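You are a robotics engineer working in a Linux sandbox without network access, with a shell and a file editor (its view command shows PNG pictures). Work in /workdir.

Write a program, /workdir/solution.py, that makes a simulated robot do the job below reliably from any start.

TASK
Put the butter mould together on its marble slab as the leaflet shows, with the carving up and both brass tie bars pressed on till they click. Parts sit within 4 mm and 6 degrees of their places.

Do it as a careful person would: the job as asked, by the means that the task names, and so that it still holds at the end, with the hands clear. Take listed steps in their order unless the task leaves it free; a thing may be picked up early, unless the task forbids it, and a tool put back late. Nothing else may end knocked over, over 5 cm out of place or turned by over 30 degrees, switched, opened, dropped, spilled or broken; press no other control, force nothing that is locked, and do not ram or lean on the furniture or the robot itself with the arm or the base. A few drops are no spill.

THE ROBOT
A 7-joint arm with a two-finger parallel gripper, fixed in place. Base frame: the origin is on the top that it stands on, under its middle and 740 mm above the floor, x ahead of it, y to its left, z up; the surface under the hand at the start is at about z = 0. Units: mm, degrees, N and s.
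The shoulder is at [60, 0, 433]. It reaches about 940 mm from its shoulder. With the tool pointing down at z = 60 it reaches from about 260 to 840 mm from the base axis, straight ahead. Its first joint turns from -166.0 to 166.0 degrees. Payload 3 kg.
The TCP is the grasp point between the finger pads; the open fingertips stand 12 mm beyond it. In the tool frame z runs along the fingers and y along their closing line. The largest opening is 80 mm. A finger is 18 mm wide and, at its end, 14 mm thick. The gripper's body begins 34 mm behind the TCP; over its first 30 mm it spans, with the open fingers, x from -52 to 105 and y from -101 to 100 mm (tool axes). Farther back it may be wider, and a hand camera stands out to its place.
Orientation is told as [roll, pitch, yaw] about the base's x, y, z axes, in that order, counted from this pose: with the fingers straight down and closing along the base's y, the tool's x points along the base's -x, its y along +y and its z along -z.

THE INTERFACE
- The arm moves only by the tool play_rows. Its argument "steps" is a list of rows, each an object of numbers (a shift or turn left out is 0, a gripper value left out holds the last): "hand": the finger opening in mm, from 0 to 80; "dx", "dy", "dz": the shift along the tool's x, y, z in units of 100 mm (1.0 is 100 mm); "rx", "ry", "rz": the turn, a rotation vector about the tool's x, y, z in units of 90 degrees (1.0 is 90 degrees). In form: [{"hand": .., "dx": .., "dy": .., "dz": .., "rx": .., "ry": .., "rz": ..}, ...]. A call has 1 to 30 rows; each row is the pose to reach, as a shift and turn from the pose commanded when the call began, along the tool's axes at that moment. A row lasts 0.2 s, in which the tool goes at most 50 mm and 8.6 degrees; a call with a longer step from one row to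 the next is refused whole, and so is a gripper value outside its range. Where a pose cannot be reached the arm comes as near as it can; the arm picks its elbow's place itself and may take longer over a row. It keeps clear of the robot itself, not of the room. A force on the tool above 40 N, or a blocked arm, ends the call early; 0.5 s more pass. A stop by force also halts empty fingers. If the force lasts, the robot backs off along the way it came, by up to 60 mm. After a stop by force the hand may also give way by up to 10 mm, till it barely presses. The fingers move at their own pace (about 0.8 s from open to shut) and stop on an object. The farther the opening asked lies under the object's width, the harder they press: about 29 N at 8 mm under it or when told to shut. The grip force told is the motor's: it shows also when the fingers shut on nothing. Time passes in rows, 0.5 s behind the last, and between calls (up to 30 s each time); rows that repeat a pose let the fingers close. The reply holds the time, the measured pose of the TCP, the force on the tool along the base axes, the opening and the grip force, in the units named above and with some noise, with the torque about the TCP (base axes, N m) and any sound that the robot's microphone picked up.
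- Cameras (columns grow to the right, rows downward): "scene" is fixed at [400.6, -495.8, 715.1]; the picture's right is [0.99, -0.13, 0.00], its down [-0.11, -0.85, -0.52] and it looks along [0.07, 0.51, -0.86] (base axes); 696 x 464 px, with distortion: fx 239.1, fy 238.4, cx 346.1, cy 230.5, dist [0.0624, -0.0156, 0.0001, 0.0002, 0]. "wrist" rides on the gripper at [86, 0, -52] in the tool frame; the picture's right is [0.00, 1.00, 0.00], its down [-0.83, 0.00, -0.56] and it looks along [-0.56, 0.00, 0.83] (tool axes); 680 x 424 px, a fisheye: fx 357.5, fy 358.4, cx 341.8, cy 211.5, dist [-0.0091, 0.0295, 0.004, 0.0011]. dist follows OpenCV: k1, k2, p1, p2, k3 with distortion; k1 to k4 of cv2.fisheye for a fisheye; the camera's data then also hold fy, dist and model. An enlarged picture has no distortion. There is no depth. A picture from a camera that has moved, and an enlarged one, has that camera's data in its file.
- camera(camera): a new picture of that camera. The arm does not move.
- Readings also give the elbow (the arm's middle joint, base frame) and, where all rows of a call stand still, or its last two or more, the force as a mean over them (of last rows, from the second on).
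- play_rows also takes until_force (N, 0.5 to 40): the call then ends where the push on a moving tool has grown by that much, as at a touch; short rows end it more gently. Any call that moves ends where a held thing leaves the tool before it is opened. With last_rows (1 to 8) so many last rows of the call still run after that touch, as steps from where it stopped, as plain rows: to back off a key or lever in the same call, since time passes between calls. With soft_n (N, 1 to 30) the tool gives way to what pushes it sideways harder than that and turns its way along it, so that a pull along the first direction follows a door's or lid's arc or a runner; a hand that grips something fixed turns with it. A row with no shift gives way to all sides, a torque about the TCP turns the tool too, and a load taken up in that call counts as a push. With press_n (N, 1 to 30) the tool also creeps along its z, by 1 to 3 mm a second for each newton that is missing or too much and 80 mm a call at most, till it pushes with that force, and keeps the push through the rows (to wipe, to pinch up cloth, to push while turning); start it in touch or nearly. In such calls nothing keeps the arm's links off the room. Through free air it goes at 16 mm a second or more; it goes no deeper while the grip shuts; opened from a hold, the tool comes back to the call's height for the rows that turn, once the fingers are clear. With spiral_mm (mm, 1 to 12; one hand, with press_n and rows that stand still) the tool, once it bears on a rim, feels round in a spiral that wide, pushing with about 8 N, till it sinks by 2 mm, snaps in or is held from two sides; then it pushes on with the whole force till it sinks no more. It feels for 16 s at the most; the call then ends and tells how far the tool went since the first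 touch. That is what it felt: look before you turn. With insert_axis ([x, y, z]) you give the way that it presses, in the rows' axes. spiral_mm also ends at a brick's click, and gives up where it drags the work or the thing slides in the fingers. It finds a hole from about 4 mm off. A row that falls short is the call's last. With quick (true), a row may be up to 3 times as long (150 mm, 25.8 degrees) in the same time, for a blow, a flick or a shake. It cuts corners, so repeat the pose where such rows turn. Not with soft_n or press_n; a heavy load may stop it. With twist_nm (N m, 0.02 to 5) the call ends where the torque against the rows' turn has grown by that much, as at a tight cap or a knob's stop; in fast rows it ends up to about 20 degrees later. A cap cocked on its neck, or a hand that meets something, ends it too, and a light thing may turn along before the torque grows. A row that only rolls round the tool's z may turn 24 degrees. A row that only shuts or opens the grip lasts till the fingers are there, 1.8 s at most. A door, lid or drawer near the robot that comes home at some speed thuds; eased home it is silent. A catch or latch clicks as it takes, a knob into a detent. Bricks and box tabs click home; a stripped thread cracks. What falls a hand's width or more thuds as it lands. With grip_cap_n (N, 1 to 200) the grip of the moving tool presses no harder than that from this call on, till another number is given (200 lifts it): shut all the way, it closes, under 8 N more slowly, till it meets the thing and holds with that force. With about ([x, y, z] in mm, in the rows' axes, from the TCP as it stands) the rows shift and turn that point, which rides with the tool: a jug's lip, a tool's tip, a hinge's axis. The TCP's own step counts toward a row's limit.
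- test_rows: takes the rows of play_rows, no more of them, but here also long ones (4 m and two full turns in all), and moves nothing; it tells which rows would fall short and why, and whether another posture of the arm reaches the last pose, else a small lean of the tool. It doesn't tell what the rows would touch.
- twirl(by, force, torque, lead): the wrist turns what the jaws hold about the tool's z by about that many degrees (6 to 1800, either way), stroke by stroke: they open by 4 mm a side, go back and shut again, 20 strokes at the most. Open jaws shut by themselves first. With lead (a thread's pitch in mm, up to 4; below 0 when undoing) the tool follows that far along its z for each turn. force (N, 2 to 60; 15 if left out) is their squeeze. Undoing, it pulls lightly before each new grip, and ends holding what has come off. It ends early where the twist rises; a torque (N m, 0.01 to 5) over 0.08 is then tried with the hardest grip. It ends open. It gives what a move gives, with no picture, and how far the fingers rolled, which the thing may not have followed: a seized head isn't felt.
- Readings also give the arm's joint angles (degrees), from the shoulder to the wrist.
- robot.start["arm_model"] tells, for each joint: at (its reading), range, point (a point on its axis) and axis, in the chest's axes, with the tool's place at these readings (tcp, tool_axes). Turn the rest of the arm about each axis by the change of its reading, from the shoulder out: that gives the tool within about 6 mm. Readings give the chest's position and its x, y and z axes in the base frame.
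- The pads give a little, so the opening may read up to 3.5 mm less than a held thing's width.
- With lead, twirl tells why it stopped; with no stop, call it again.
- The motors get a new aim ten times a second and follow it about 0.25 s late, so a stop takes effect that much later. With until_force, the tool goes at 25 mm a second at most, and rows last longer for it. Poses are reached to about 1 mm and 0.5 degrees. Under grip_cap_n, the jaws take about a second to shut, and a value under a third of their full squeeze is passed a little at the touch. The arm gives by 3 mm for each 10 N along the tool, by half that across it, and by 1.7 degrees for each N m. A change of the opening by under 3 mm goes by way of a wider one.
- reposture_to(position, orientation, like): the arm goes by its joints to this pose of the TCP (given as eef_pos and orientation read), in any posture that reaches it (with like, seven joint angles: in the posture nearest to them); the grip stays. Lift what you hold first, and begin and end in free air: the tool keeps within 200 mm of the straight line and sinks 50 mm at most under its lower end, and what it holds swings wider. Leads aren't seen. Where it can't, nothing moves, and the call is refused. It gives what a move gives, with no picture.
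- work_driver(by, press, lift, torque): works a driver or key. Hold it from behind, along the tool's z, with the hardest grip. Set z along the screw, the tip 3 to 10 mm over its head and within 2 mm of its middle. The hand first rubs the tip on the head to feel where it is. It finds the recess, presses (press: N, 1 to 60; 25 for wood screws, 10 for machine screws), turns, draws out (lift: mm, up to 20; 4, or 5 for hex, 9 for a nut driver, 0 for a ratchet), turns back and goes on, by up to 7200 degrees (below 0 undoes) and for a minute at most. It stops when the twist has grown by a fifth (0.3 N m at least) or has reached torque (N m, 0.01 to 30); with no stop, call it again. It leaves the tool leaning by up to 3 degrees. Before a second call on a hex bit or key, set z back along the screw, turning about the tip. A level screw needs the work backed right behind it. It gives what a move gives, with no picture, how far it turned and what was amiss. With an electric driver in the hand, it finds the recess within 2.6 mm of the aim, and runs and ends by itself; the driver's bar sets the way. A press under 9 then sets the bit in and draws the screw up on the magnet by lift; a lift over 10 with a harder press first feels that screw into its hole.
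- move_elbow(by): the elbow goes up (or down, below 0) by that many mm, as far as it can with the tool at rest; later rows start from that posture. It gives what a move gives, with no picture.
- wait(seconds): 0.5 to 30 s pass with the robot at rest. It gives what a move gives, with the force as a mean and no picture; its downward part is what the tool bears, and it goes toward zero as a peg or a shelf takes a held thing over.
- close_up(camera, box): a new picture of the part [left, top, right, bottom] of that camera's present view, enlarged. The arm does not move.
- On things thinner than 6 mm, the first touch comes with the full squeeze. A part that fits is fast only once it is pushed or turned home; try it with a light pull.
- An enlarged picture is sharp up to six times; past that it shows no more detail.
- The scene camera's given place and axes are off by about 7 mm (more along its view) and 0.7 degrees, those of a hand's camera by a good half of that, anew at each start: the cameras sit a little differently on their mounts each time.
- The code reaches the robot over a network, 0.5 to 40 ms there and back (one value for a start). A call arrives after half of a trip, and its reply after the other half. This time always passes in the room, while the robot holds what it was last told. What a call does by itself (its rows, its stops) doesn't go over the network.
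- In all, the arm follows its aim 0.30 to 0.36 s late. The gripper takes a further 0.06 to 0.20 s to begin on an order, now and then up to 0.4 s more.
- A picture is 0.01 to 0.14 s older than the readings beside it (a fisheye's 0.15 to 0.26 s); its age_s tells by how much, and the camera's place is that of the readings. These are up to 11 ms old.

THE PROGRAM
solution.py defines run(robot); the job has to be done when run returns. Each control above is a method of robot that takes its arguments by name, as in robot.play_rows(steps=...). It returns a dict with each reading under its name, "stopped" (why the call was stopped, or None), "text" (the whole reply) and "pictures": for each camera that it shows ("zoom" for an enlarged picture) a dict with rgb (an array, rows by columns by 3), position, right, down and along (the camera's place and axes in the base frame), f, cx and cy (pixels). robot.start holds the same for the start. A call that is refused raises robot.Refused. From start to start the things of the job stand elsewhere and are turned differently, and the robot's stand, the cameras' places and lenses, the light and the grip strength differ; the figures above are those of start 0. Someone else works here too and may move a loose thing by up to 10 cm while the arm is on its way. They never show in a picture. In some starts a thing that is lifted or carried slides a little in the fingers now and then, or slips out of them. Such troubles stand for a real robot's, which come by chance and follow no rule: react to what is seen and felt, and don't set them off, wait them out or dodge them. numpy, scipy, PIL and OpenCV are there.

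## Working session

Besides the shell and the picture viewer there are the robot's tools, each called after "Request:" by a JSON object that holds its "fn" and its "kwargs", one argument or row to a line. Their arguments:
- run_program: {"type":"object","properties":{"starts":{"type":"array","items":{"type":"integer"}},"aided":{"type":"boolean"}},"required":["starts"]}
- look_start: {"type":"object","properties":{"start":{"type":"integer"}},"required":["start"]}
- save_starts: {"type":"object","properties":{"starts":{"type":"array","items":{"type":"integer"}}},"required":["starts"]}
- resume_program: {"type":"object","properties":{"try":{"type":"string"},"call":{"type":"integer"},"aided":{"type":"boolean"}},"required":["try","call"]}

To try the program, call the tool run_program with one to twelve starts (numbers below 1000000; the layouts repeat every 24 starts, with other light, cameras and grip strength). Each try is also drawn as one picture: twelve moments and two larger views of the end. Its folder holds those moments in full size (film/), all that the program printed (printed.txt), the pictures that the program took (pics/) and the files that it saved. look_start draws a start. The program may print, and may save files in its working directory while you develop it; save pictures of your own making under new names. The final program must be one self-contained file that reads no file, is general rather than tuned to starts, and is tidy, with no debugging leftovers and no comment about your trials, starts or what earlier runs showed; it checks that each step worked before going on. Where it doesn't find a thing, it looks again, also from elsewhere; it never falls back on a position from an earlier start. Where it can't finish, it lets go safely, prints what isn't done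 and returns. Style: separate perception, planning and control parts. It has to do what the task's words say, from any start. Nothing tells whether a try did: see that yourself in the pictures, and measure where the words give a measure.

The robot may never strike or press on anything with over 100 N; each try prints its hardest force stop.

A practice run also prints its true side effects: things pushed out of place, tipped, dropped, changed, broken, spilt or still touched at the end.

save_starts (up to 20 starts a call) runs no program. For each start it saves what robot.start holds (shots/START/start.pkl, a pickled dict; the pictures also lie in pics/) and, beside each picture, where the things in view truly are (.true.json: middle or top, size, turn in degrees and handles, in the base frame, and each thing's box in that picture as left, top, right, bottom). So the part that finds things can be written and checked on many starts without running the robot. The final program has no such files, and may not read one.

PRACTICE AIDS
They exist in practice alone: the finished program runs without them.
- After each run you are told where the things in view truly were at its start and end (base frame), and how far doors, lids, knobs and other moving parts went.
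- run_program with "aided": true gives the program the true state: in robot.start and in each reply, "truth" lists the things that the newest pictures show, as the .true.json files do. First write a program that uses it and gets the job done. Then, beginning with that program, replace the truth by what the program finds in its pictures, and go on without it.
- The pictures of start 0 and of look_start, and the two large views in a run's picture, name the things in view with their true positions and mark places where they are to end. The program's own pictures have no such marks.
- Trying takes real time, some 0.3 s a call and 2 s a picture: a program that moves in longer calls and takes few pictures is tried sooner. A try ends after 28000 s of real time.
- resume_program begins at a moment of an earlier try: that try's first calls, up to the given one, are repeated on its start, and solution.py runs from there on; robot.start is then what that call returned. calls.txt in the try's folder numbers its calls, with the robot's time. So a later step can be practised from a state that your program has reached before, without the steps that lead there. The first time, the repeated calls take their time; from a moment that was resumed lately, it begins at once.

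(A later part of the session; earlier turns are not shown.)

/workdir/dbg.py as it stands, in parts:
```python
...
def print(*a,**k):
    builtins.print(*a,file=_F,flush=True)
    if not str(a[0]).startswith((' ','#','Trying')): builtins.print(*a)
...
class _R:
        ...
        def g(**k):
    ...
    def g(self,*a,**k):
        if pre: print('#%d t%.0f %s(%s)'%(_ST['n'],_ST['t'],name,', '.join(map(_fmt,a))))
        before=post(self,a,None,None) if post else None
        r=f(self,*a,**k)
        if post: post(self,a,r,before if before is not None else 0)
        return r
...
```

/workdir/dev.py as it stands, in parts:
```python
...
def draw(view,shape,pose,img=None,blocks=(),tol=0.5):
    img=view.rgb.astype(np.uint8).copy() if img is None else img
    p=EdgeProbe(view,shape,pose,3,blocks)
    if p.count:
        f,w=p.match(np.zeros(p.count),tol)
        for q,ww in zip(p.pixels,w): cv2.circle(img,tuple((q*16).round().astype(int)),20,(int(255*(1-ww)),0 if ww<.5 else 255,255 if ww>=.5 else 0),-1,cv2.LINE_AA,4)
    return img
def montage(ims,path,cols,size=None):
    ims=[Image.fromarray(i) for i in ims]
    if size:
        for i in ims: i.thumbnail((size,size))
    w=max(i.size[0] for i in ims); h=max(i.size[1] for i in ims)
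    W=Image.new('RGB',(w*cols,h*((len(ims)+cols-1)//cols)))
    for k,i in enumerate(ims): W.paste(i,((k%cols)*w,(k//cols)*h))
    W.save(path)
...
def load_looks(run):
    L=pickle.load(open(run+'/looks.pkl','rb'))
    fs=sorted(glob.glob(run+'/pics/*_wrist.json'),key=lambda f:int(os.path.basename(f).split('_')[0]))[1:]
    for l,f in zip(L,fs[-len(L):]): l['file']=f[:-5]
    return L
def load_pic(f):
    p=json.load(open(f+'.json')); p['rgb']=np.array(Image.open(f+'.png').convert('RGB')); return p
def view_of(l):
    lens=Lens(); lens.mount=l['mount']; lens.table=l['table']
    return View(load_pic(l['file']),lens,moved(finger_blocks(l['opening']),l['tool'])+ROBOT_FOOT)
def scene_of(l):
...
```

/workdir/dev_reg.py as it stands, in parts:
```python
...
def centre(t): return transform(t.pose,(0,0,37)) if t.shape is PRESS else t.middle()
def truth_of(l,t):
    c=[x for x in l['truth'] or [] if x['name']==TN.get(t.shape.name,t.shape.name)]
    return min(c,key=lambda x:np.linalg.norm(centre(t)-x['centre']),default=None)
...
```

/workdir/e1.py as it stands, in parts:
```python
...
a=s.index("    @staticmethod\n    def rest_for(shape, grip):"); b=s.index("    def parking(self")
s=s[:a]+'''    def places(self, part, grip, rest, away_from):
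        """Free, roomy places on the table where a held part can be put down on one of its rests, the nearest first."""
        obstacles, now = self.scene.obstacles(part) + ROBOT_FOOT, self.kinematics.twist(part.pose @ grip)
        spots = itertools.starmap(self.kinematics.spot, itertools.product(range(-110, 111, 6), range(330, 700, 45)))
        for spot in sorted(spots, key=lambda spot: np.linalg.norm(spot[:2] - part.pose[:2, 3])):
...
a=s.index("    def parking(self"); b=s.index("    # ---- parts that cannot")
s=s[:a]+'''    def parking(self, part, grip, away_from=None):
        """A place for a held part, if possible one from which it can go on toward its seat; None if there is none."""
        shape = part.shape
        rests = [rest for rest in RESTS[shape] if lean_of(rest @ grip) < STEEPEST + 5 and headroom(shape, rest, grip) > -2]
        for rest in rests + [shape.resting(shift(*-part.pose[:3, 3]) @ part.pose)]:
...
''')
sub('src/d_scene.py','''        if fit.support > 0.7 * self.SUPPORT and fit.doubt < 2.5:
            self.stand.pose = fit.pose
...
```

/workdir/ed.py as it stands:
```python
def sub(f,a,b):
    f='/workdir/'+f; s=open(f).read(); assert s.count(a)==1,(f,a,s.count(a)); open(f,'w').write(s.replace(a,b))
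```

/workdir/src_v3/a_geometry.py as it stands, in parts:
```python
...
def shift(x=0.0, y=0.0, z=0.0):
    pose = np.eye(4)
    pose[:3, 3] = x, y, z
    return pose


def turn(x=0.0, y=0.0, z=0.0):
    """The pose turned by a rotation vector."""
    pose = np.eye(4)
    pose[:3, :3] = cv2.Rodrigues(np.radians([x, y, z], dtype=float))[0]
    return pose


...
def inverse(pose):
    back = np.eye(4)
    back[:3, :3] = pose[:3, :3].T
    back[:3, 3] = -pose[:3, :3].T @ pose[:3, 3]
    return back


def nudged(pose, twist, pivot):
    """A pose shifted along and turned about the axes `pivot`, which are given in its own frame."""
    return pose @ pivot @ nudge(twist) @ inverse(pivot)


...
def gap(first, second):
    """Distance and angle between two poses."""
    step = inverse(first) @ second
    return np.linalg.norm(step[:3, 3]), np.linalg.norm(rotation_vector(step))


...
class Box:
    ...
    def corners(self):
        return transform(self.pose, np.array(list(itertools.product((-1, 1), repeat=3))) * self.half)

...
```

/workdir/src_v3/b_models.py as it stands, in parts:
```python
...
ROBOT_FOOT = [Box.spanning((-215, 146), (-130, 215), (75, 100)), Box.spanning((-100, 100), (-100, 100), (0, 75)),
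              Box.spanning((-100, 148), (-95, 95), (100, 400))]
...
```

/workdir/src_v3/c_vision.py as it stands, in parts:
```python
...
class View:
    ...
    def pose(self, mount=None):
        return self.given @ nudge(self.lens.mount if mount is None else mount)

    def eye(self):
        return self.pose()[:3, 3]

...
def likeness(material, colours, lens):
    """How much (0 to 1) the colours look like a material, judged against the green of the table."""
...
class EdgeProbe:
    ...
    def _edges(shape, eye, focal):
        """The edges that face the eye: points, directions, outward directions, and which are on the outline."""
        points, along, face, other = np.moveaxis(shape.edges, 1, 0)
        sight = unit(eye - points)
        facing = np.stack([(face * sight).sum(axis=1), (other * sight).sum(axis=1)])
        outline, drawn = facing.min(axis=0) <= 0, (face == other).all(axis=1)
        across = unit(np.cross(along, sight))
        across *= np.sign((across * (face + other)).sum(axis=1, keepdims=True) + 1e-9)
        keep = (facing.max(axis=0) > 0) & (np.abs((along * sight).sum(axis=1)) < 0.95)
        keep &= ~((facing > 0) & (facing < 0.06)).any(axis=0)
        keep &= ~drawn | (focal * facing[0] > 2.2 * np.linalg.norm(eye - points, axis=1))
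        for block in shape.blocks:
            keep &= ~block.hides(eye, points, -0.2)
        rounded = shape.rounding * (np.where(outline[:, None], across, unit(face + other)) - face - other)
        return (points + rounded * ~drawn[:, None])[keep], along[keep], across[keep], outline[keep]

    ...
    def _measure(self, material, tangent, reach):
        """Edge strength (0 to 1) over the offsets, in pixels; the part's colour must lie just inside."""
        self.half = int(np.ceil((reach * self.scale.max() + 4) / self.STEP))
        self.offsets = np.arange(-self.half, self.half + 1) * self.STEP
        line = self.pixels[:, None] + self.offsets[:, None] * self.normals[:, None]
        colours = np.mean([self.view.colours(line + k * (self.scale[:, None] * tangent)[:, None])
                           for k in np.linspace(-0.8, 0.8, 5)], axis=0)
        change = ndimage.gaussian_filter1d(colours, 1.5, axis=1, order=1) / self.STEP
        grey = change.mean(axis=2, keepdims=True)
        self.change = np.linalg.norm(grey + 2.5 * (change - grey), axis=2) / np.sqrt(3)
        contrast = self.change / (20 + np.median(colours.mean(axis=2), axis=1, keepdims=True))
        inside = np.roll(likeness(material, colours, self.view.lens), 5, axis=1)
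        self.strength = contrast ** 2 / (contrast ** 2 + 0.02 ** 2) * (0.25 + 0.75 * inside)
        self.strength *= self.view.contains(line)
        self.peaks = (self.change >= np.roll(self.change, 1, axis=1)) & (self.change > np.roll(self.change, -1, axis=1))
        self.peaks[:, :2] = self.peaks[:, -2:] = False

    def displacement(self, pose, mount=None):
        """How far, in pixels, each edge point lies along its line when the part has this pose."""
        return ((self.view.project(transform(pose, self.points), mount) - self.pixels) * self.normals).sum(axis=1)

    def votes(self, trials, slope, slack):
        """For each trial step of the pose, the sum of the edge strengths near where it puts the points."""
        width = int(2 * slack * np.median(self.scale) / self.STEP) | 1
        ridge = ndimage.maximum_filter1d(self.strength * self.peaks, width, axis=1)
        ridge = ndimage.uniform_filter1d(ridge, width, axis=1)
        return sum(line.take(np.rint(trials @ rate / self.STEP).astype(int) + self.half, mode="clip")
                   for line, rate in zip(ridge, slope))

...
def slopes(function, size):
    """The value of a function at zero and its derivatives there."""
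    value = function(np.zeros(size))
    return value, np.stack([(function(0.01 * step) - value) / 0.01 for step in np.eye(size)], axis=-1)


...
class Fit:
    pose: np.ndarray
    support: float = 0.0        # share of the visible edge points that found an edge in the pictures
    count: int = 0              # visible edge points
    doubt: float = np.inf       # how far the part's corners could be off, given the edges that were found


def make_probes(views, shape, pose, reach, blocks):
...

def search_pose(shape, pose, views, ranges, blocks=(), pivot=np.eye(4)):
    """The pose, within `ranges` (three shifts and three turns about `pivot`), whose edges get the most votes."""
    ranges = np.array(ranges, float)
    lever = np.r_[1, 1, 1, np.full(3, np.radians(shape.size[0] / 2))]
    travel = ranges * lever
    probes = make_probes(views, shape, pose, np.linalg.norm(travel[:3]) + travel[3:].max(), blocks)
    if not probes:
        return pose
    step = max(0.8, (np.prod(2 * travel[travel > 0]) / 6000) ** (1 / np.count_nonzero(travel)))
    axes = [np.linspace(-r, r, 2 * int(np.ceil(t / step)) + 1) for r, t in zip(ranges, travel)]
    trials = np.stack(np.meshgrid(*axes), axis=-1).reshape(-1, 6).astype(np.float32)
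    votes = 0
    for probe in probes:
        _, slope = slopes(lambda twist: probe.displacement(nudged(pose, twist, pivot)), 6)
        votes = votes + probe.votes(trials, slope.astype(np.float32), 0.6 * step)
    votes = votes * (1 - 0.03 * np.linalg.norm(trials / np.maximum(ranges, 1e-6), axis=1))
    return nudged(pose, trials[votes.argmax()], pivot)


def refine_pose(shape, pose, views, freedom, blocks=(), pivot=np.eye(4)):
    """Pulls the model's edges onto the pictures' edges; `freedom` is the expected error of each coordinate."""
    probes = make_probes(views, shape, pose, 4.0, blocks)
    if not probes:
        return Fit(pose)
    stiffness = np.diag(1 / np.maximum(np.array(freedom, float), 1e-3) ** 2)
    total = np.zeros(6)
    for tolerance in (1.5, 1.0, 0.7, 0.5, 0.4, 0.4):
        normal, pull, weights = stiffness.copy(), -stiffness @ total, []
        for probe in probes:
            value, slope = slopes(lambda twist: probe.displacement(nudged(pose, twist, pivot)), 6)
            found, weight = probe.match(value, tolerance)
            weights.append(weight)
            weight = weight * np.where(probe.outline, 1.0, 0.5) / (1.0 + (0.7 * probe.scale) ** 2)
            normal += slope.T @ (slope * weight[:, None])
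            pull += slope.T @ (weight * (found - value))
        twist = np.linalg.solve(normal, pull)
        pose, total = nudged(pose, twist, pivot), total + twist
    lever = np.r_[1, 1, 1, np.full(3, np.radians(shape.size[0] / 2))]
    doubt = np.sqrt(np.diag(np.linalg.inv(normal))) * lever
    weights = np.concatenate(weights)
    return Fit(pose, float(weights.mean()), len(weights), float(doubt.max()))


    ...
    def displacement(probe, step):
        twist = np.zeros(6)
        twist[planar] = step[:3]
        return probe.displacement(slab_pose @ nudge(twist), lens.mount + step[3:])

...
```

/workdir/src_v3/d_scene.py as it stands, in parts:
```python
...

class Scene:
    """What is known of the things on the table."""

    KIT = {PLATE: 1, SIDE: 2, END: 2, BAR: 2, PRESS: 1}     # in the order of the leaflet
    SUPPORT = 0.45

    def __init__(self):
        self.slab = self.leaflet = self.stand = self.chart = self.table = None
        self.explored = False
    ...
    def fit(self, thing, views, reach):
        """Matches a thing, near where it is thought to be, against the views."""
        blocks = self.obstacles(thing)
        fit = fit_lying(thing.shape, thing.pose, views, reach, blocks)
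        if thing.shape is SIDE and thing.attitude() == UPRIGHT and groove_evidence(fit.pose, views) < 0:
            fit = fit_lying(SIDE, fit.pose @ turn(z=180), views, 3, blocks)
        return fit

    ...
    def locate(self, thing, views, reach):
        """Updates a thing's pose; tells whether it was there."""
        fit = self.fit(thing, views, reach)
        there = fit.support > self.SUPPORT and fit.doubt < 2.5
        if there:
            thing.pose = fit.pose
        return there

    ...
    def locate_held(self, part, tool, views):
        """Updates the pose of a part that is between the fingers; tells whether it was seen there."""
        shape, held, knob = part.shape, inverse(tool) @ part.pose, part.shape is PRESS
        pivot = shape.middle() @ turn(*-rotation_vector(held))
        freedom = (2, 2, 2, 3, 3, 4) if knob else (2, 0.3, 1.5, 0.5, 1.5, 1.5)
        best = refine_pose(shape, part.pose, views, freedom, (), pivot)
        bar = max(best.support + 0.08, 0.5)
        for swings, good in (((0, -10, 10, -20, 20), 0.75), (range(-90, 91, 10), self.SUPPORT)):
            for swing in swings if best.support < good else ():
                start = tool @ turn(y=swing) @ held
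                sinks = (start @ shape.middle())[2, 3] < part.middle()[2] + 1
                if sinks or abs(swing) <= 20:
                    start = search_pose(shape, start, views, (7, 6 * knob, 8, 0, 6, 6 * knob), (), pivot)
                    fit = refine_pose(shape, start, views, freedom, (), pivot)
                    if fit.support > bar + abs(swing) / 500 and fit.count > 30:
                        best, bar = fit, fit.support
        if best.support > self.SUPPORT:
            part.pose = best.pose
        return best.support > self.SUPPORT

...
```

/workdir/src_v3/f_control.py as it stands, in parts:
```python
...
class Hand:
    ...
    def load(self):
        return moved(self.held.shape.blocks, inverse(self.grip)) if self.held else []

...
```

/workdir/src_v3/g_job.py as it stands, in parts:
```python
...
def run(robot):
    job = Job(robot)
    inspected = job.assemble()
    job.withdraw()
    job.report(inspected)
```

View /workdir/v/a.png

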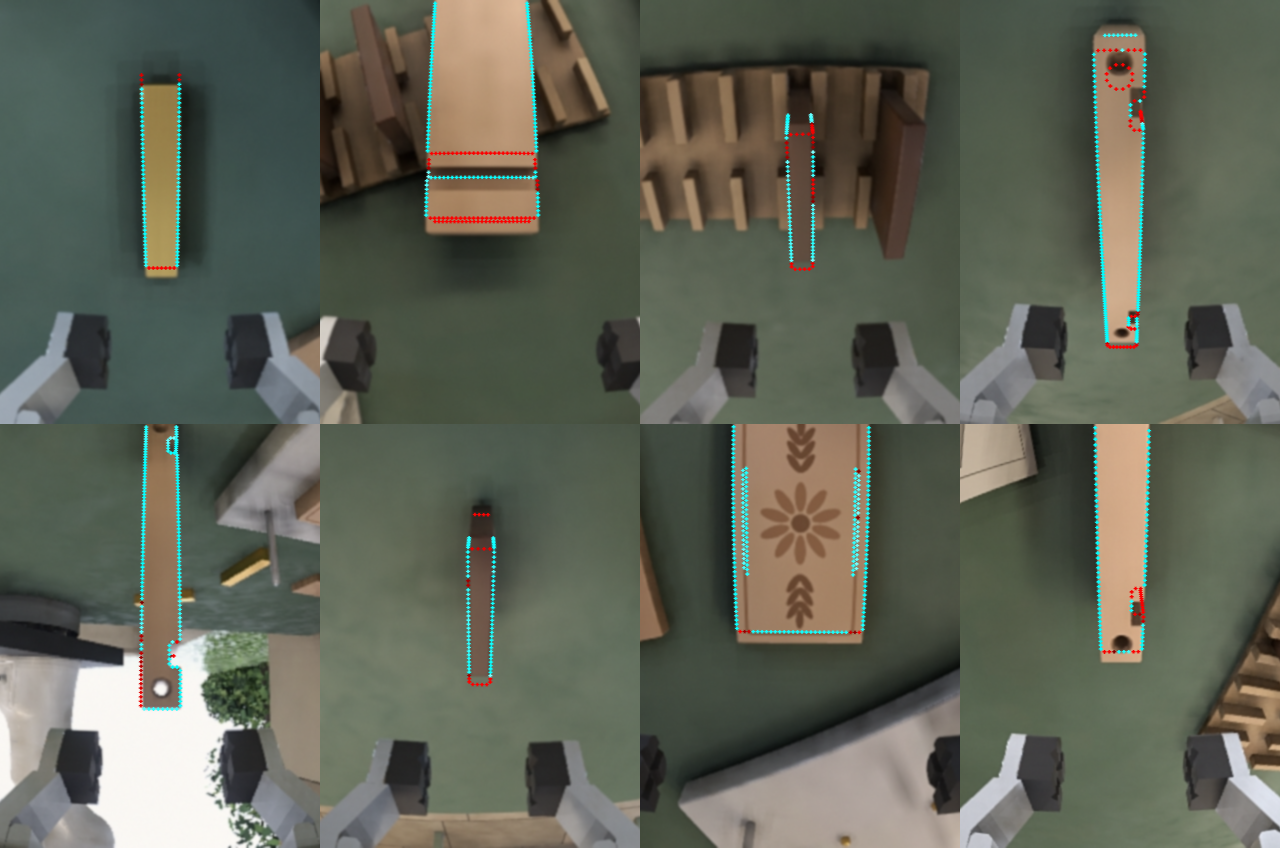

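```bash
cd /workdir && export OMP_NUM_THREADS=1 OPENBLAS_NUM_THREADS=1; python3 - <<'E'
from ed import sub
sub('src/c_vision.py','''        keep &= ~((facing > 0) & (facing < 0.06)).any(axis=0)
''','''        keep &= ~((facing > 1 / shape.size[2]) & (facing < 0.06)).any(axis=0)
''')
sub('src/c_vision.py','''    def votes(self, trials, slope, slack):
        """For each trial step of the pose, the sum of the edge strengths near where it puts the points."""
        width = int(2 * slack * np.median(self.scale) / self.STEP) | 1
        ridge = ndimage.maximum_filter1d(self.strength * self.peaks, width, axis=1)
        ridge = ndimage.uniform_filter1d(ridge, width, axis=1)
''','''    def votes(self, trials, slope, weights, slack):
        """For each trial step of the pose, the weighted sum of the edge strengths near where it puts the points."""
        width = int(2 * slack * np.median(self.scale) / self.STEP) | 1
        ridge = ndimage.maximum_filter1d(self.strength * self.peaks * self.bounding, width, axis=1)
        ridge = ndimage.uniform_filter1d(ridge, width, axis=1) * weights[:, None]
''')
sub('src/c_vision.py','''        inside = np.roll(likeness(material, colours, self.view.lens), 5, axis=1)
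        self.strength = contrast ** 2 / (contrast ** 2 + 0.02 ** 2) * (0.25 + 0.75 * inside)
''','''        like = likeness(material, colours, self.view.lens)
        self.strength = contrast ** 2 / (contrast ** 2 + 0.02 ** 2) * (0.25 + 0.75 * np.roll(like, 5, axis=1))
        self.bounding = 1 - BND * self.outline[:, None] * np.roll(like, -5, axis=1)
''')
sub('src/c_vision.py','''    votes = 0
    for probe in probes:
        _, slope = slopes(lambda twist: probe.displacement(nudged(pose, twist, pivot)), 6)
        votes = votes + probe.votes(trials, slope.astype(np.float32), 0.6 * step)
''','''    rates = [slopes(lambda twist: probe.displacement(nudged(pose, twist, pivot)), 6)[1] for probe in probes]
    weights = rarity([(rate / probe.scale[:, None] / lever)[:, travel > 0] for probe, rate in zip(probes, rates)])
    votes = sum(probe.votes(trials, np.float32(rate), weight, 0.6 * step)
                for probe, rate, weight in zip(probes, rates, weights))
''')
sub('src/c_vision.py','''def search_pose(''','''import os; BND=float(os.environ.get('BND',0)); POW=float(os.environ.get('POW',0))
def rarity(rates):
    """Weights that let the few edge points at a part's ends hold their own against the many along its sides."""
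    spread = sum(rate.T @ rate for rate in rates) + 4 * np.eye(rates[0].shape[1])
    return [(np.einsum("ni,ij,nj->n", rate, np.linalg.inv(spread), rate) + 1e-4) ** POW for rate in rates]


def search_pose(''')
sub('src/d_scene.py','there = fit.support > self.SUPPORT and fit.doubt < 2.5','there = fit.support > (self.SUPPORT if fit.doubt < 2.5 else 0.7)')
sub('src/d_scene.py','(7, 6 * knob, 8, 0, 6, 6 * knob)','(11, 6 * knob, 8, 0, 6, 6 * knob)')
E
for v in "0 0" "0 0.5" "0 1" "0.4 0.5" "0.4 1"; do set -- $v; echo "== BND $1 POW $2"; BND=$1 POW=$2 python3 dev_reg.py /tmp/r1.pkl '01[7-9]*' '02*' | awk '/^(hover|held)/{printf "%s %s f%s o%s; ",$1,$2,$6,$NF; next}{print ""; printf "%s",$0}'; echo; done
```

```text
== BND 0 POW 0
hover butter f0 o0; hover carved f2 o3; hover end f1 o2; hover side f2 o3; hover tie f0 o2; held butter f1 o1; held carved f6 o1; held end f0 o2; held side f0 o2; held tie f0 o2; 
020_start11 241 held side board True [1.2 0.5 4.4] 
020_start4 346 held tie bar True [ 6.3 -1.1 -0.4] 
020_start4 499 held butter press False [ 1.7 -0.2  1.7] 
020_start4 550 held butter press True [-21.   -1.4 -28.9] 
021_start14 197 hover side board True [7.  0.  1.2] s0.59 d0.2
021_start14 432 hover end board True [ 5.2 -1.4 -0. ] s0.54 d1.4
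021_start15 109 hover side board True [ 6.2  0.3 -0. ] s0.74 d0.3
023_start14 382 hover end board False [-4.8  3.8 -0. ] s0.40 d1.3
023_start15 163 hover side board False [ 0.  -0.6 -1.2] s0.81 d3.6
023_start15 392 hover tie bar True [4.3 0.9 0. ] s0.83 d0.2
023_start18 203 hover side board False [ 0.  -0.4  1.1] s0.73 d4.4
023_start18 383 hover end board True [-5.8  0.1  0. ] s0.67 d0.9
023_start21 70 hover carved plate True [-4.1 -0.4  0. ] s0.81 d0.2
023_start21 88 held carved plate True [-4.8  0.3  1.4] 
023_start22 117 hover carved plate True [-0.7 -0.3 -4. ] s0.57 d0.2
023_start23 145 hover side board True [-5.7  0.5  0. ] s0.77 d0.6
023_start23 324 hover tie bar True [-6.5 -0.7  0. ] s0.80 d1.7
023_start23 336 held tie bar True [-7.7  0.2 -0.8] 
== BND 0 POW 0.5
hover butter f0 o0; hover carved f2 o1; hover end f1 o0; hover side f3 o1; hover tie f0 o2; held butter f1 o1; held carved f6 o1; held end f0 o2; held side f0 o2; held tie f0 o3; 
020_start11 241 held side board True [1.2 0.5 4.4] 
020_start4 346 held tie bar True [ 6.3 -1.1 -0.4] 
020_start4 499 held butter press False [ 1.7 -0.2  1.7] 
020_start4 550 held butter press True [-21.   -1.4 -28.9] 
021_start14 197 hover side board True [7.  0.  1.2] s0.59 d0.2
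023_start14 382 hover end board False [-4.8  3.8 -0. ] s0.40 d1.3
023_start15 163 hover side board False [ 0.  -0.4 -1.1] s0.81 d3.5
023_start15 392 hover tie bar True [4.3 0.9 0. ] s0.83 d0.2
023_start16 192 hover side board False [ 0.  -0.3  0.4] s0.79 d3.7
023_start18 203 hover side board False [ 0.  -0.4  1.1] s0.73 d4.4
023_start21 88 held carved plate True [-4.8  0.3  1.4] 
023_start22 117 hover carved plate True [-0.7 -0.3 -4. ] s0.57 d0.2
023_start23 324 hover tie bar True [ 5.1 -0.7  0. ] s0.76 d0.9
023_start23 336 held tie bar True [-7.7  0.2 -0.8] 
023_start23 340 held tie bar True [-8.3  0.2 -0.6] 
== BND 0 POW 1
hover butter f0 o0; hover carved f2 o1; hover end f1 o0; hover side f3 o1; hover tie f0 o1; held butter f1 o1; held carved f6 o1; held end f0 o2; held side f0 o2; held tie f0 o3; 
020_start11 241 held side board True [1.2 0.5 4.4] 
020_start4 346 held tie bar True [ 6.3 -1.1 -0.4] 
020_start4 499 held butter press False [ 1.7 -0.2  1.7] 
020_start4 550 held butter press True [-21.   -1.4 -28.9] 
021_start14 197 hover side board True [7.  0.  1.2] s0.59 d0.2
023_start14 382 hover end board False [-4.8  3.8 -0. ] s0.40 d1.3
023_start15 163 hover side board False [ 0.  -0.4 -1.1] s0.81 d3.5
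023_start15 392 hover tie bar True [4.3 0.9 0. ] s0.83 d0.2
023_start16 192 hover side board False [ 0.  -0.4  0.4] s0.80 d3.8
023_start18 203 hover side board False [ 0.  -0.5  1. ] s0.73 d4.4
023_start21 88 held carved plate True [-4.8  0.3  1.4] 
023_start22 117 hover carved plate True [-0.7 -0.3 -4. ] s0.57 d0.2
023_start23 336 held tie bar True [-7.7  0.2 -0.8] 
023_start23 340 held tie bar True [-8.3  0.2 -0.6] 
== BND 0.4 POW 0.5
hover butter f0 o0; hover carved f2 o1; hover end f1 o0; hover side f2 o1; hover tie f0 o1; held butter f1 o1; held carved f6 o1; held end f0 o2; held side f0 o2; held tie f0 o2; 
020_start11 241 held side board True [1.2 0.5 4.4] 
020_start4 346 held tie bar True [ 6.3 -1.1 -0.4] 
020_start4 499 held butter press False [ 1.7 -0.2  1.7] 
020_start4 550 held butter press True [-21.   -1.4 -28.9] 
021_start14 197 hover side board True [7.  0.  1.2] s0.59 d0.2
023_start14 382 hover end board False [ 3.9 -5.  -0. ] s0.40 d1.6
023_start16 192 hover side board False [ 0.  -0.3  0.4] s0.80 d3.7
023_start18 203 hover side board False [ 0.  -0.4  1.1] s0.73 d4.4
023_start21 88 held carved plate True [-4.8  0.3  1.4] 
023_start22 117 hover carved plate True [-0.7 -0.3 -4. ] s0.57 d0.2
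023_start23 324 hover tie bar True [ 5.1 -0.7  0. ] s0.76 d0.9
023_start23 336 held tie bar True [-7.7  0.2 -0.8] 
== BND 0.4 POW 1
hover butter f0 o0; hover carved f2 o1; hover end f1 o0; hover side f3 o1; hover tie f0 o0; held butter f1 o1; held carved f6 o1; held end f0 o2; held side f0 o2; held tie f0 o3; 
020_start11 241 held side board True [1.2 0.5 4.4] 
020_start4 346 held tie bar True [ 6.3 -1.1 -0.4] 
020_start4 499 held butter press False [ 1.7 -0.2  1.7] 
020_start4 550 held butter press True [-21.   -1.4 -28.9] 
021_start14 197 hover side board True [7.  0.  1.2] s0.59 d0.2
023_start14 382 hover end board False [ 3.9 -5.  -0. ] s0.40 d1.6
023_start15 163 hover side board False [ 0.  -0.3 -1.1] s0.81 d3.6
023_start16 192 hover side board False [ 0.  -0.4  0.4] s0.80 d3.8
023_start18 203 hover side board False [ 0.  -0.5  1. ] s0.73 d4.4
023_start21 88 held carved plate True [-4.8  0.3  1.4] 
023_start22 117 hover carved plate True [-0.7 -0.3 -4. ] s0.57 d0.2
023_start23 336 held tie bar True [-7.7  0.2 -0.8] 
023_start23 340 held tie bar True [-8.3  0.2 -0.6] 
```

```bash
cd /workdir && export OMP_NUM_THREADS=1 OPENBLAS_NUM_THREADS=1; python3 - <<'E'
from ed import sub
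sub('src/c_vision.py','import os; BND=float(os.environ.get(\'BND\',0)); POW=float(os.environ.get(\'POW\',0))\n','')
sub('src/c_vision.py','1 - BND * self.outline','1 - 0.4 * self.outline')
sub('src/c_vision.py','[(np.einsum("ni,ij,nj->n", rate, np.linalg.inv(spread), rate) + 1e-4) ** POW for rate in rates]','[np.einsum("ni,ij,nj->n", rate, np.linalg.inv(spread), rate) for rate in rates]')
E
cat > dev_held.py <<'E'
"""held fits from disturbed priors"""
from dev_reg import *
def one(run):
    out=[]; rng=np.random.default_rng(1)
    if '023_start20' in run: return out
    for i,l in enumerate(load_looks(run)):
        if 'file' not in l or not l['truth'] or 'look_at_held' not in l['by']: continue
        sc,t=scene_of(l); v=view_of(l)
        if t is None: continue
        tr=truth_of(l,t)
        if tr is None or np.linalg.norm(centre(t)-tr['centre'])>12: continue
        T=l['tool']; p0=shift(*(np.array(tr['centre'])-centre(t)))@t.pose
        for k in range(3):
            d=(rng.uniform(-9,9),0,rng.uniform(-5,5)) if k else (0,0,0); sw=rng.uniform(-14,14)*(k==2)
            t.pose=T@shift(*d)@turn(y=sw)@inverse(T)@p0; t0=time.process_time()
            ok=sc.locate_held(t,T,[v]); e=t.pose[:3,:3].T@(centre(t)-tr['centre'])
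            out.append((run[5:],l['n'],k,t.shape.name,ok,e,gap(p0,t.pose)[1],np.round(d),round(sw),time.process_time()-t0))
    return out
if __name__=='__main__':
    runs=[r for p in sys.argv[1:] for r in sorted(glob.glob('runs/'+p)) if os.path.exists(r+'/looks.pkl') and glob.glob(r+'/pics/*')]
    with Pool(2) as p: R=sum(p.map(one,runs,1),[])
    pickle.dump(R,open('/tmp/held.pkl','wb'))
    for n in sorted({r[3] for r in R}):
        print(n,' | '.join('n%d fail %d bad %d'%(len(S),sum(not r[4] for r in S),sum(r[4] and (np.linalg.norm(r[5])>3.5 or r[6]>5) for r in S)) for S in ([r for r in R if r[3]==n and r[2]==k] for k in range(3))))
    print('%.2f s each'%np.mean([r[-1] for r in R]))
E
time python3 dev_held.py '01[7-9]*' '02*'
```

```text
butter press n19 fail 2 bad 0 | n19 fail 2 bad 0 | n19 fail 3 bad 1
carved plate n40 fail 0 bad 2 | n40 fail 0 bad 3 | n40 fail 0 bad 2
end board n43 fail 0 bad 0 | n43 fail 1 bad 17 | n43 fail 0 bad 17
side board n86 fail 0 bad 0 | n86 fail 0 bad 12 | n86 fail 1 bad 12
tie bar n67 fail 0 bad 1 | n67 fail 0 bad 9 | n67 fail 0 bad 6
0.18 s each
real	1m12.760s
user	2m20.848s
sys	0m0.882s
```

```bash
cd /workdir && export OMP_NUM_THREADS=1 OPENBLAS_NUM_THREADS=1; python3 - <<'E'
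from ed import sub
sub('src/c_vision.py','''    doubt: float = np.inf       # how far the part's corners could be off, given the edges that were found
''','''    doubt: float = np.inf       # how far the part's corners could be off, given the edges that were found
    merit: float = 0.0          # like `support`, but with the rare edges counting more
''')
sub('src/c_vision.py','''def rarity(rates):
    """Weights that let the few edge points at a part's ends hold their own against the many along its sides."""
''','''def levers(shape):
    """How far a part's ends move for one unit of each of three shifts and three turns."""
    return np.r_[1, 1, 1, np.full(3, np.radians(shape.size[0] / 2))]


def rarity(rates):
    """Weights that let the few edge points at a part's ends hold their own against the many along its sides."""
''')
sub('src/c_vision.py','''    lever = np.r_[1, 1, 1, np.full(3, np.radians(shape.size[0] / 2))]
    travel = ranges * lever
''','''    travel = ranges * levers(shape)
''')
sub('src/c_vision.py','''(rate / probe.scale[:, None] / lever)[:, travel > 0] for probe, rate in zip(probes, rates)])''','''(rate / np.outer(probe.scale, levers(shape)))[:, travel > 0] for probe, rate in zip(probes, rates)])''')
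sub('src/c_vision.py','''        normal, pull, weights = stiffness.copy(), -stiffness @ total, []
''','''        normal, pull, weights, rates = stiffness.copy(), -stiffness @ total, [], []
''')
sub('src/c_vision.py','''            weights.append(weight)
            weight = weight * np.where(probe.outline, 1.0, 0.5)''','''            weights.append(weight)
            rates.append(slope[:, :3] / probe.scale[:, None])
            weight = weight * np.where(probe.outline, 1.0, 0.5)''')
sub('src/c_vision.py','''    lever = np.r_[1, 1, 1, np.full(3, np.radians(shape.size[0] / 2))]
    doubt = np.sqrt(np.diag(np.linalg.inv(normal))) * lever
    weights = np.concatenate(weights)
    return Fit(pose, float(weights.mean()), len(weights), float(doubt.max()))
''','''    doubt = np.sqrt(np.diag(np.linalg.inv(normal))) * levers(shape)
    weights = np.concatenate(weights)
    merit = np.average(weights, weights=np.concatenate(rarity(rates)))
    return Fit(pose, weights.mean(), len(weights), doubt.max(), merit)
''')
sub('src/d_scene.py','''        bar = max(best.support + 0.08, 0.5)
        for swings, good in (((0, -10, 10, -20, 20), 0.75), (range(-90, 91, 10), self.SUPPORT)):
            for swing in swings if best.support < good else ():
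''','''        bar = max(best.merit + MG, 0.45)
        for swings, good in (((0, -10, 10, -20, 20), GOOD), (range(-90, 91, 10), self.SUPPORT)):
            for swing in swings if max(best.merit, best.support * (good < 0.5)) < good else ():
''')
sub('src/d_scene.py','''                    if fit.support > bar + abs(swing) / 500 and fit.count > 30:
                        best, bar = fit, fit.support
''','''                    if fit.merit > bar + abs(swing) / 500 and fit.count > 30 and fit.support > 0.5:
                        best, bar = fit, fit.merit
''')
sub('src/d_scene.py','class Scene:','import os; MG=float(os.environ.get("MG",0.08)); GOOD=float(os.environ.get("GOOD",0.8))\nclass Scene:')
E
for v in "0.08 0.8" "0.05 0.9"; do set -- $v; MG=$1 GOOD=$2 python3 dev_held.py '01[7-9]*' '02*'; done
```

```text
butter press n19 fail 2 bad 0 | n19 fail 2 bad 0 | n19 fail 3 bad 1
carved plate n40 fail 0 bad 2 | n40 fail 0 bad 3 | n40 fail 0 bad 2
end board n43 fail 0 bad 0 | n43 fail 1 bad 15 | n43 fail 0 bad 14
side board n86 fail 0 bad 0 | n86 fail 0 bad 9 | n86 fail 1 bad 12
tie bar n67 fail 0 bad 2 | n67 fail 0 bad 8 | n67 fail 0 bad 8
0.24 s each
butter press n19 fail 2 bad 0 | n19 fail 2 bad 0 | n19 fail 3 bad 1
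carved plate n40 fail 0 bad 2 | n40 fail 0 bad 3 | n40 fail 0 bad 2
end board n43 fail 0 bad 0 | n43 fail 1 bad 13 | n43 fail 0 bad 13
side board n86 fail 0 bad 0 | n86 fail 0 bad 9 | n86 fail 1 bad 12
tie bar n67 fail 0 bad 2 | n67 fail 0 bad 8 | n67 fail 0 bad 8
0.27 s each
```

```bash
cd /workdir && export OMP_NUM_THREADS=1 OPENBLAS_NUM_THREADS=1; cat > t12.py <<'E'
from dev_reg import *
R=pickle.load(open('/tmp/held.pkl','rb')); ims=[]
bad=[r for r in R if r[4] and (np.linalg.norm(r[5])>3.5 or r[6]>5)]
for r in bad[::int(sys.argv[1])][:12]:
    l=[l for l in load_looks('runs/'+r[0]) if l['n']==r[1]][0]; sc,t=scene_of(l); v=view_of(l); tr=truth_of(l,t)
    T=l['tool']; p0=shift(*(np.array(tr['centre'])-centre(t)))@t.pose
    t.pose=T@shift(*r[7])@turn(y=r[8])@inverse(T)@p0; sc.locate_held(t,T,[v])
    f=refine_pose(t.shape,t.pose,[v],(2,.3,1.5,.5,1.5,1.5)); g=refine_pose(t.shape,p0,[v],(2,.3,1.5,.5,1.5,1.5))
    print(r[0],r[1],r[3],'err',r[5].round(1),'%.0f'%r[6],'start',r[7],r[8],'got s%.2f m%.2f true s%.2f m%.2f'%(f.support,f.merit,g.support,g.merit))
    ims.append(draw(v,t.shape,t.pose)[:,230:450])
montage(ims,'v/a.png',6)
E
python3 t12.py 6
```

```text
020_start0 93 carved plate err [ 1.3 -0.6  3.3] 2 start [ 1.  0. -5.] 0 got s0.80 m0.80 true s0.78 m0.78
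020_start0 495 tie bar err [ 0.7 -0.2  5. ] 4 start [4. 0. 2.] 0 got s0.91 m0.90 true s0.86 m0.87
020_start11 987 end board err [ 2.4  0.3 -3.4] 1 start [4. 0. 2.] 0 got s0.81 m0.66 true s0.79 m0.73
020_start4 204 end board err [-4.6 -0.4 -4.2] 2 start [ 5.  0. -3.] -12 got s0.55 m0.48 true s0.72 m0.70
020_start4 355 tie bar err [ -1.1   0.  -10.3] 15 start [-8.  0.  3.] 0 got s0.64 m0.70 true s0.93 m0.93
020_start7 892 side board err [ 8.9 -1.4 -0.2] 1 start [-8.  0.  1.] 10 got s0.92 m0.92 true s0.87 m0.87
021_start14 452 end board err [ 3.4 -0.2 -1.9] 2 start [6. 0. 4.] 0 got s0.53 m0.36 true s0.79 m0.75
023_start14 269 side board err [-1.2  0.5 -5.6] 5 start [-8.  0.  0.] 0 got s0.91 m0.88 true s0.79 m0.70
023_start15 656 tie bar err [ 1.3 -0.1  3.6] 3 start [-8.  0. -3.] -9 got s0.83 m0.83 true s0.85 m0.73
023_start16 407 end board err [-2.9  0.3 -3.6] 2 start [-5.  0.  3.] -8 got s0.65 m0.47 true s0.78 m0.74
023_start18 540 tie bar err [-0.1 -0.5 -4.4] 7 start [-5.  0. -2.] -12 got s0.90 m0.90 true s0.87 m0.87
023_start22 514 tie bar err [-1.7 -0.   5.7] 3 start [5. 0. 2.] 0 got s0.86 m0.87 true s0.70 m0.74
```

View /workdir/v/a.png

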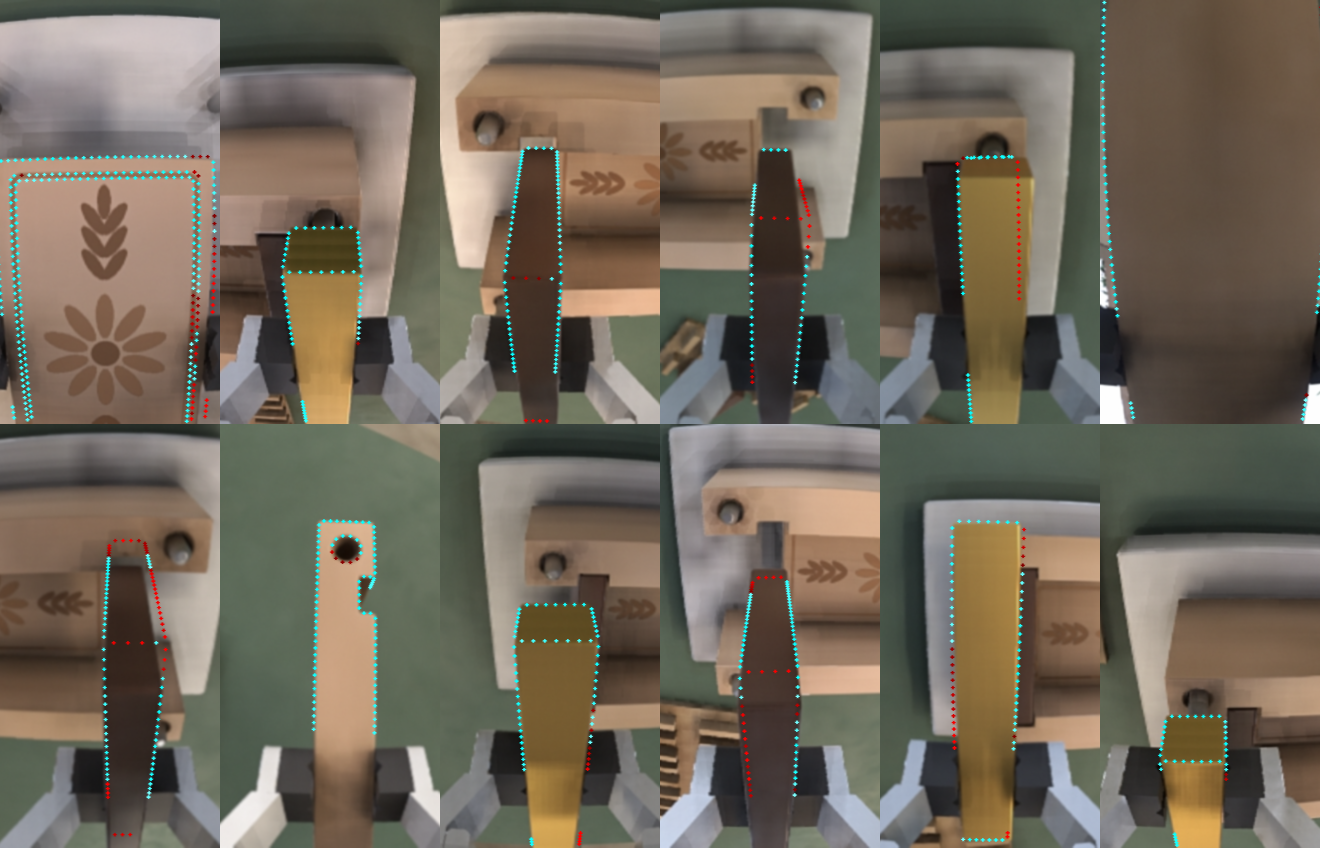

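```bash
cd /workdir && export OMP_NUM_THREADS=1 OPENBLAS_NUM_THREADS=1; cat > t13.py <<'E'
from dev_reg import *
n=0
for run in sorted(glob.glob('runs/01[7-9]*')+glob.glob('runs/02*')):
    if not os.path.exists(run+'/looks.pkl'): continue
    for l in pickle.load(open(run+'/looks.pkl','rb')):
        if not l['truth'] or 'look_at_held' not in l['by']: continue
        sc,t=scene_of(l)
        if t is None: continue
        tr=truth_of(l,t); n+=1
        if tr is None: continue
        e=l['tool'][:3,:3].T@(tr['centre']-centre(t)); tilt=np.degrees(np.arccos(np.clip(t.pose[2,2],-1,1))); dt=min(abs(tr['tilt']-tilt),abs(180-tr['tilt']-tilt))
        if (np.linalg.norm(e)>4 or 3<dt<80) and np.linalg.norm(e)<70: print(run[5:],l['n'],t.shape.name,e.round(0),'tilt %d vs %.0f'%(tr['tilt'],tilt))
print(n)
E
python3 t13.py
```

```text
020_start11 241 side board [1. 1. 5.] tilt 4 vs 0
020_start11 247 side board [-1. -1.  4.] tilt 3 vs 0
020_start4 346 tie bar [-6. -0. -1.] tilt 0 vs 0
020_start4 355 tie bar [-6. -1. -1.] tilt 0 vs 0
020_start4 550 butter press [30.  1. 22.] tilt 7 vs 84
021_start14 85 carved plate [-6.  1.  8.] tilt 18 vs 0
021_start14 118 carved plate [ 1. -0.  6.] tilt 1 vs 0
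021_start14 207 side board [-5. -1. -4.] tilt 91 vs 90
021_start14 443 end board [ 6. -0.  0.] tilt 0 vs 0
023_start14 81 carved plate [-5.  0.  7.] tilt 17 vs 0
023_start15 402 tie bar [ 4. -0. -0.] tilt 0 vs 0
023_start18 393 end board [ 6. -0.  0.] tilt 180 vs 0
023_start21 88 carved plate [-4.  1. -1.] tilt 0 vs 0
023_start22 131 carved plate [-0. -0. -3.] tilt 4 vs 0
023_start23 336 tie bar [-7.  0. -1.] tilt 1 vs 0
023_start23 340 tie bar [-8. -1. -2.] tilt 2 vs 0
355
```

```bash
cd /workdir && export OMP_NUM_THREADS=1 OPENBLAS_NUM_THREADS=1; python3 - <<'E'
from dev import *
ims=[]
for n in (10,14,21,0):
    p=load_pic('shots/%d/pics/000_scene'%n); R=np.column_stack([p['right'],p['down'],p['along']]); im=p['rgb'].copy()
    def pr(P):
        q,_=cv2.projectPoints((np.array(P,float)-p['position'])@R,np.zeros(3),np.zeros(3),np.array([[p['f'],0,p['cx']],[0,p.get('fy',p['f']),p['cy']],[0,0,1.]]),np.array(p.get('dist',[0]*5),float)); return q[:,0]
    for z in range(100,900,100):
        for q in pr([(-160,160,z)]): cv2.circle(im,tuple(q.round().astype(int).tolist()),2,(255,0,0),-1)
    for q in pr(ROBOT_FOOT[0].corners()): cv2.circle(im,tuple(q.round().astype(int).tolist()),2,(255,255,0),-1)
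    ims.append(im)
montage(ims,'v/a.png',2)
E
```

```text
Traceback (most recent call last):
  File "<stdin>", line 8, in <module>
cv2.error: OpenCV(4.12.0) :-1: error: (-5:Bad argument) in function 'circle'
> Overload resolution failed:
>  - Can't parse 'center'. Sequence item with index 0 has a wrong type
>  - Can't parse 'center'. Sequence item with index 0 has a wrong type
```

View /workdir/v/a.png

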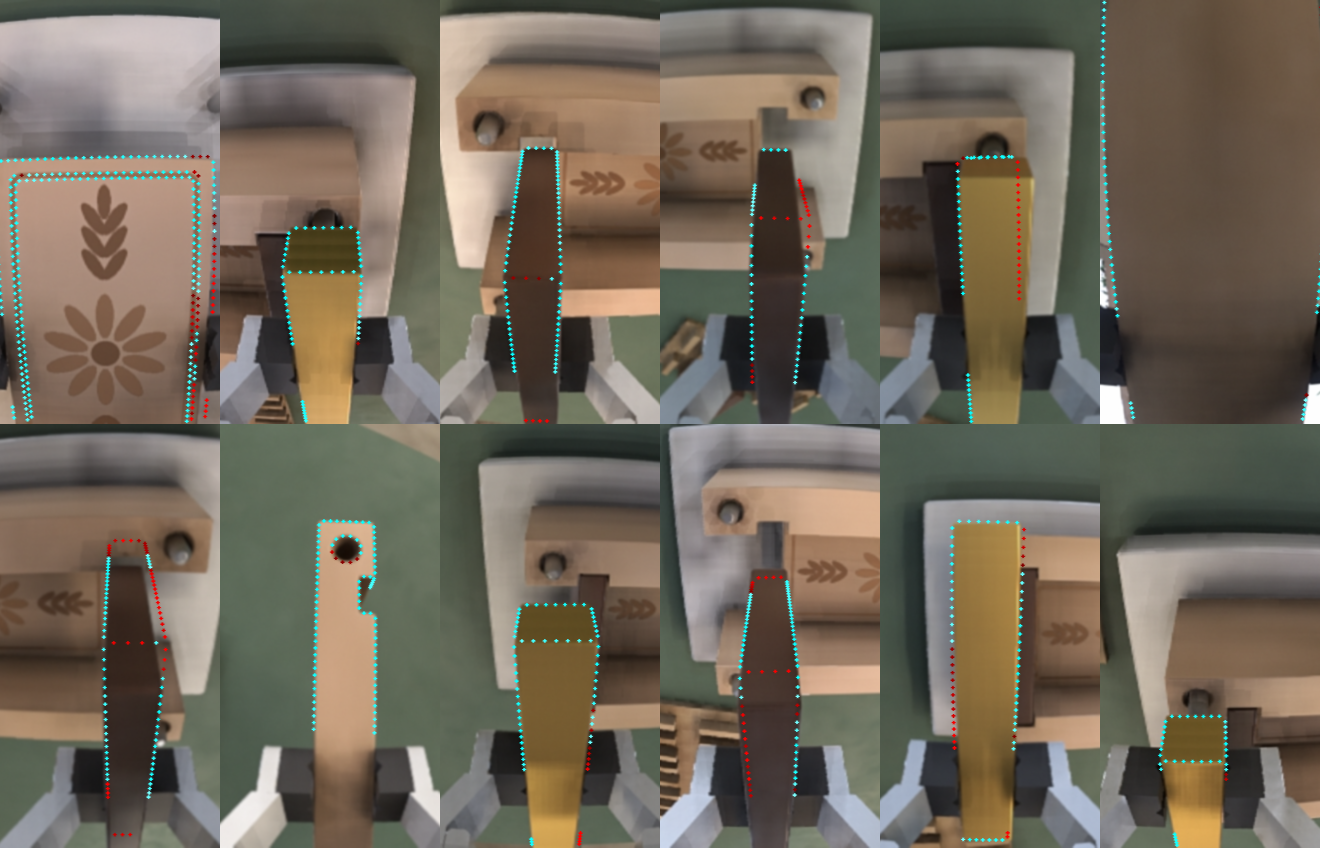

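```bash
cd /workdir && export OMP_NUM_THREADS=1 OPENBLAS_NUM_THREADS=1; python3 - <<'E'
from dev import *
ims=[]
for n in (10,14,21,0):
    p=load_pic('shots/%d/pics/000_scene'%n); R=np.column_stack([p['right'],p['down'],p['along']]); im=p['rgb'].copy()
    def pr(P):
        q,_=cv2.projectPoints((np.array(P,float)-p['position'])@R,np.zeros(3),np.zeros(3),np.array([[p['f'],0,p['cx']],[0,p.get('fy',p['f']),p['cy']],[0,0,1.]]),np.array(p.get('dist',[0]*5),float)); return q[:,0].clip(-999,999)
    for z in range(100,900,100):
        for q in pr([(-160,160,z)]): cv2.circle(im,tuple(q.round().astype(int).tolist()),2,(255,0,0),-1)
    for q in pr(ROBOT_FOOT[0].corners()): cv2.circle(im,tuple(q.round().astype(int).tolist()),2,(255,255,0),-1)
    ims.append(im); print(p['position'])
montage(ims,'v/a.png',2)
E
```

```text
[400.5, 647.2, 554.9]
[402.0, -644.2, 716.7]
[395.1, 649.1, 555.6]
[400.6, -495.8, 715.1]
```

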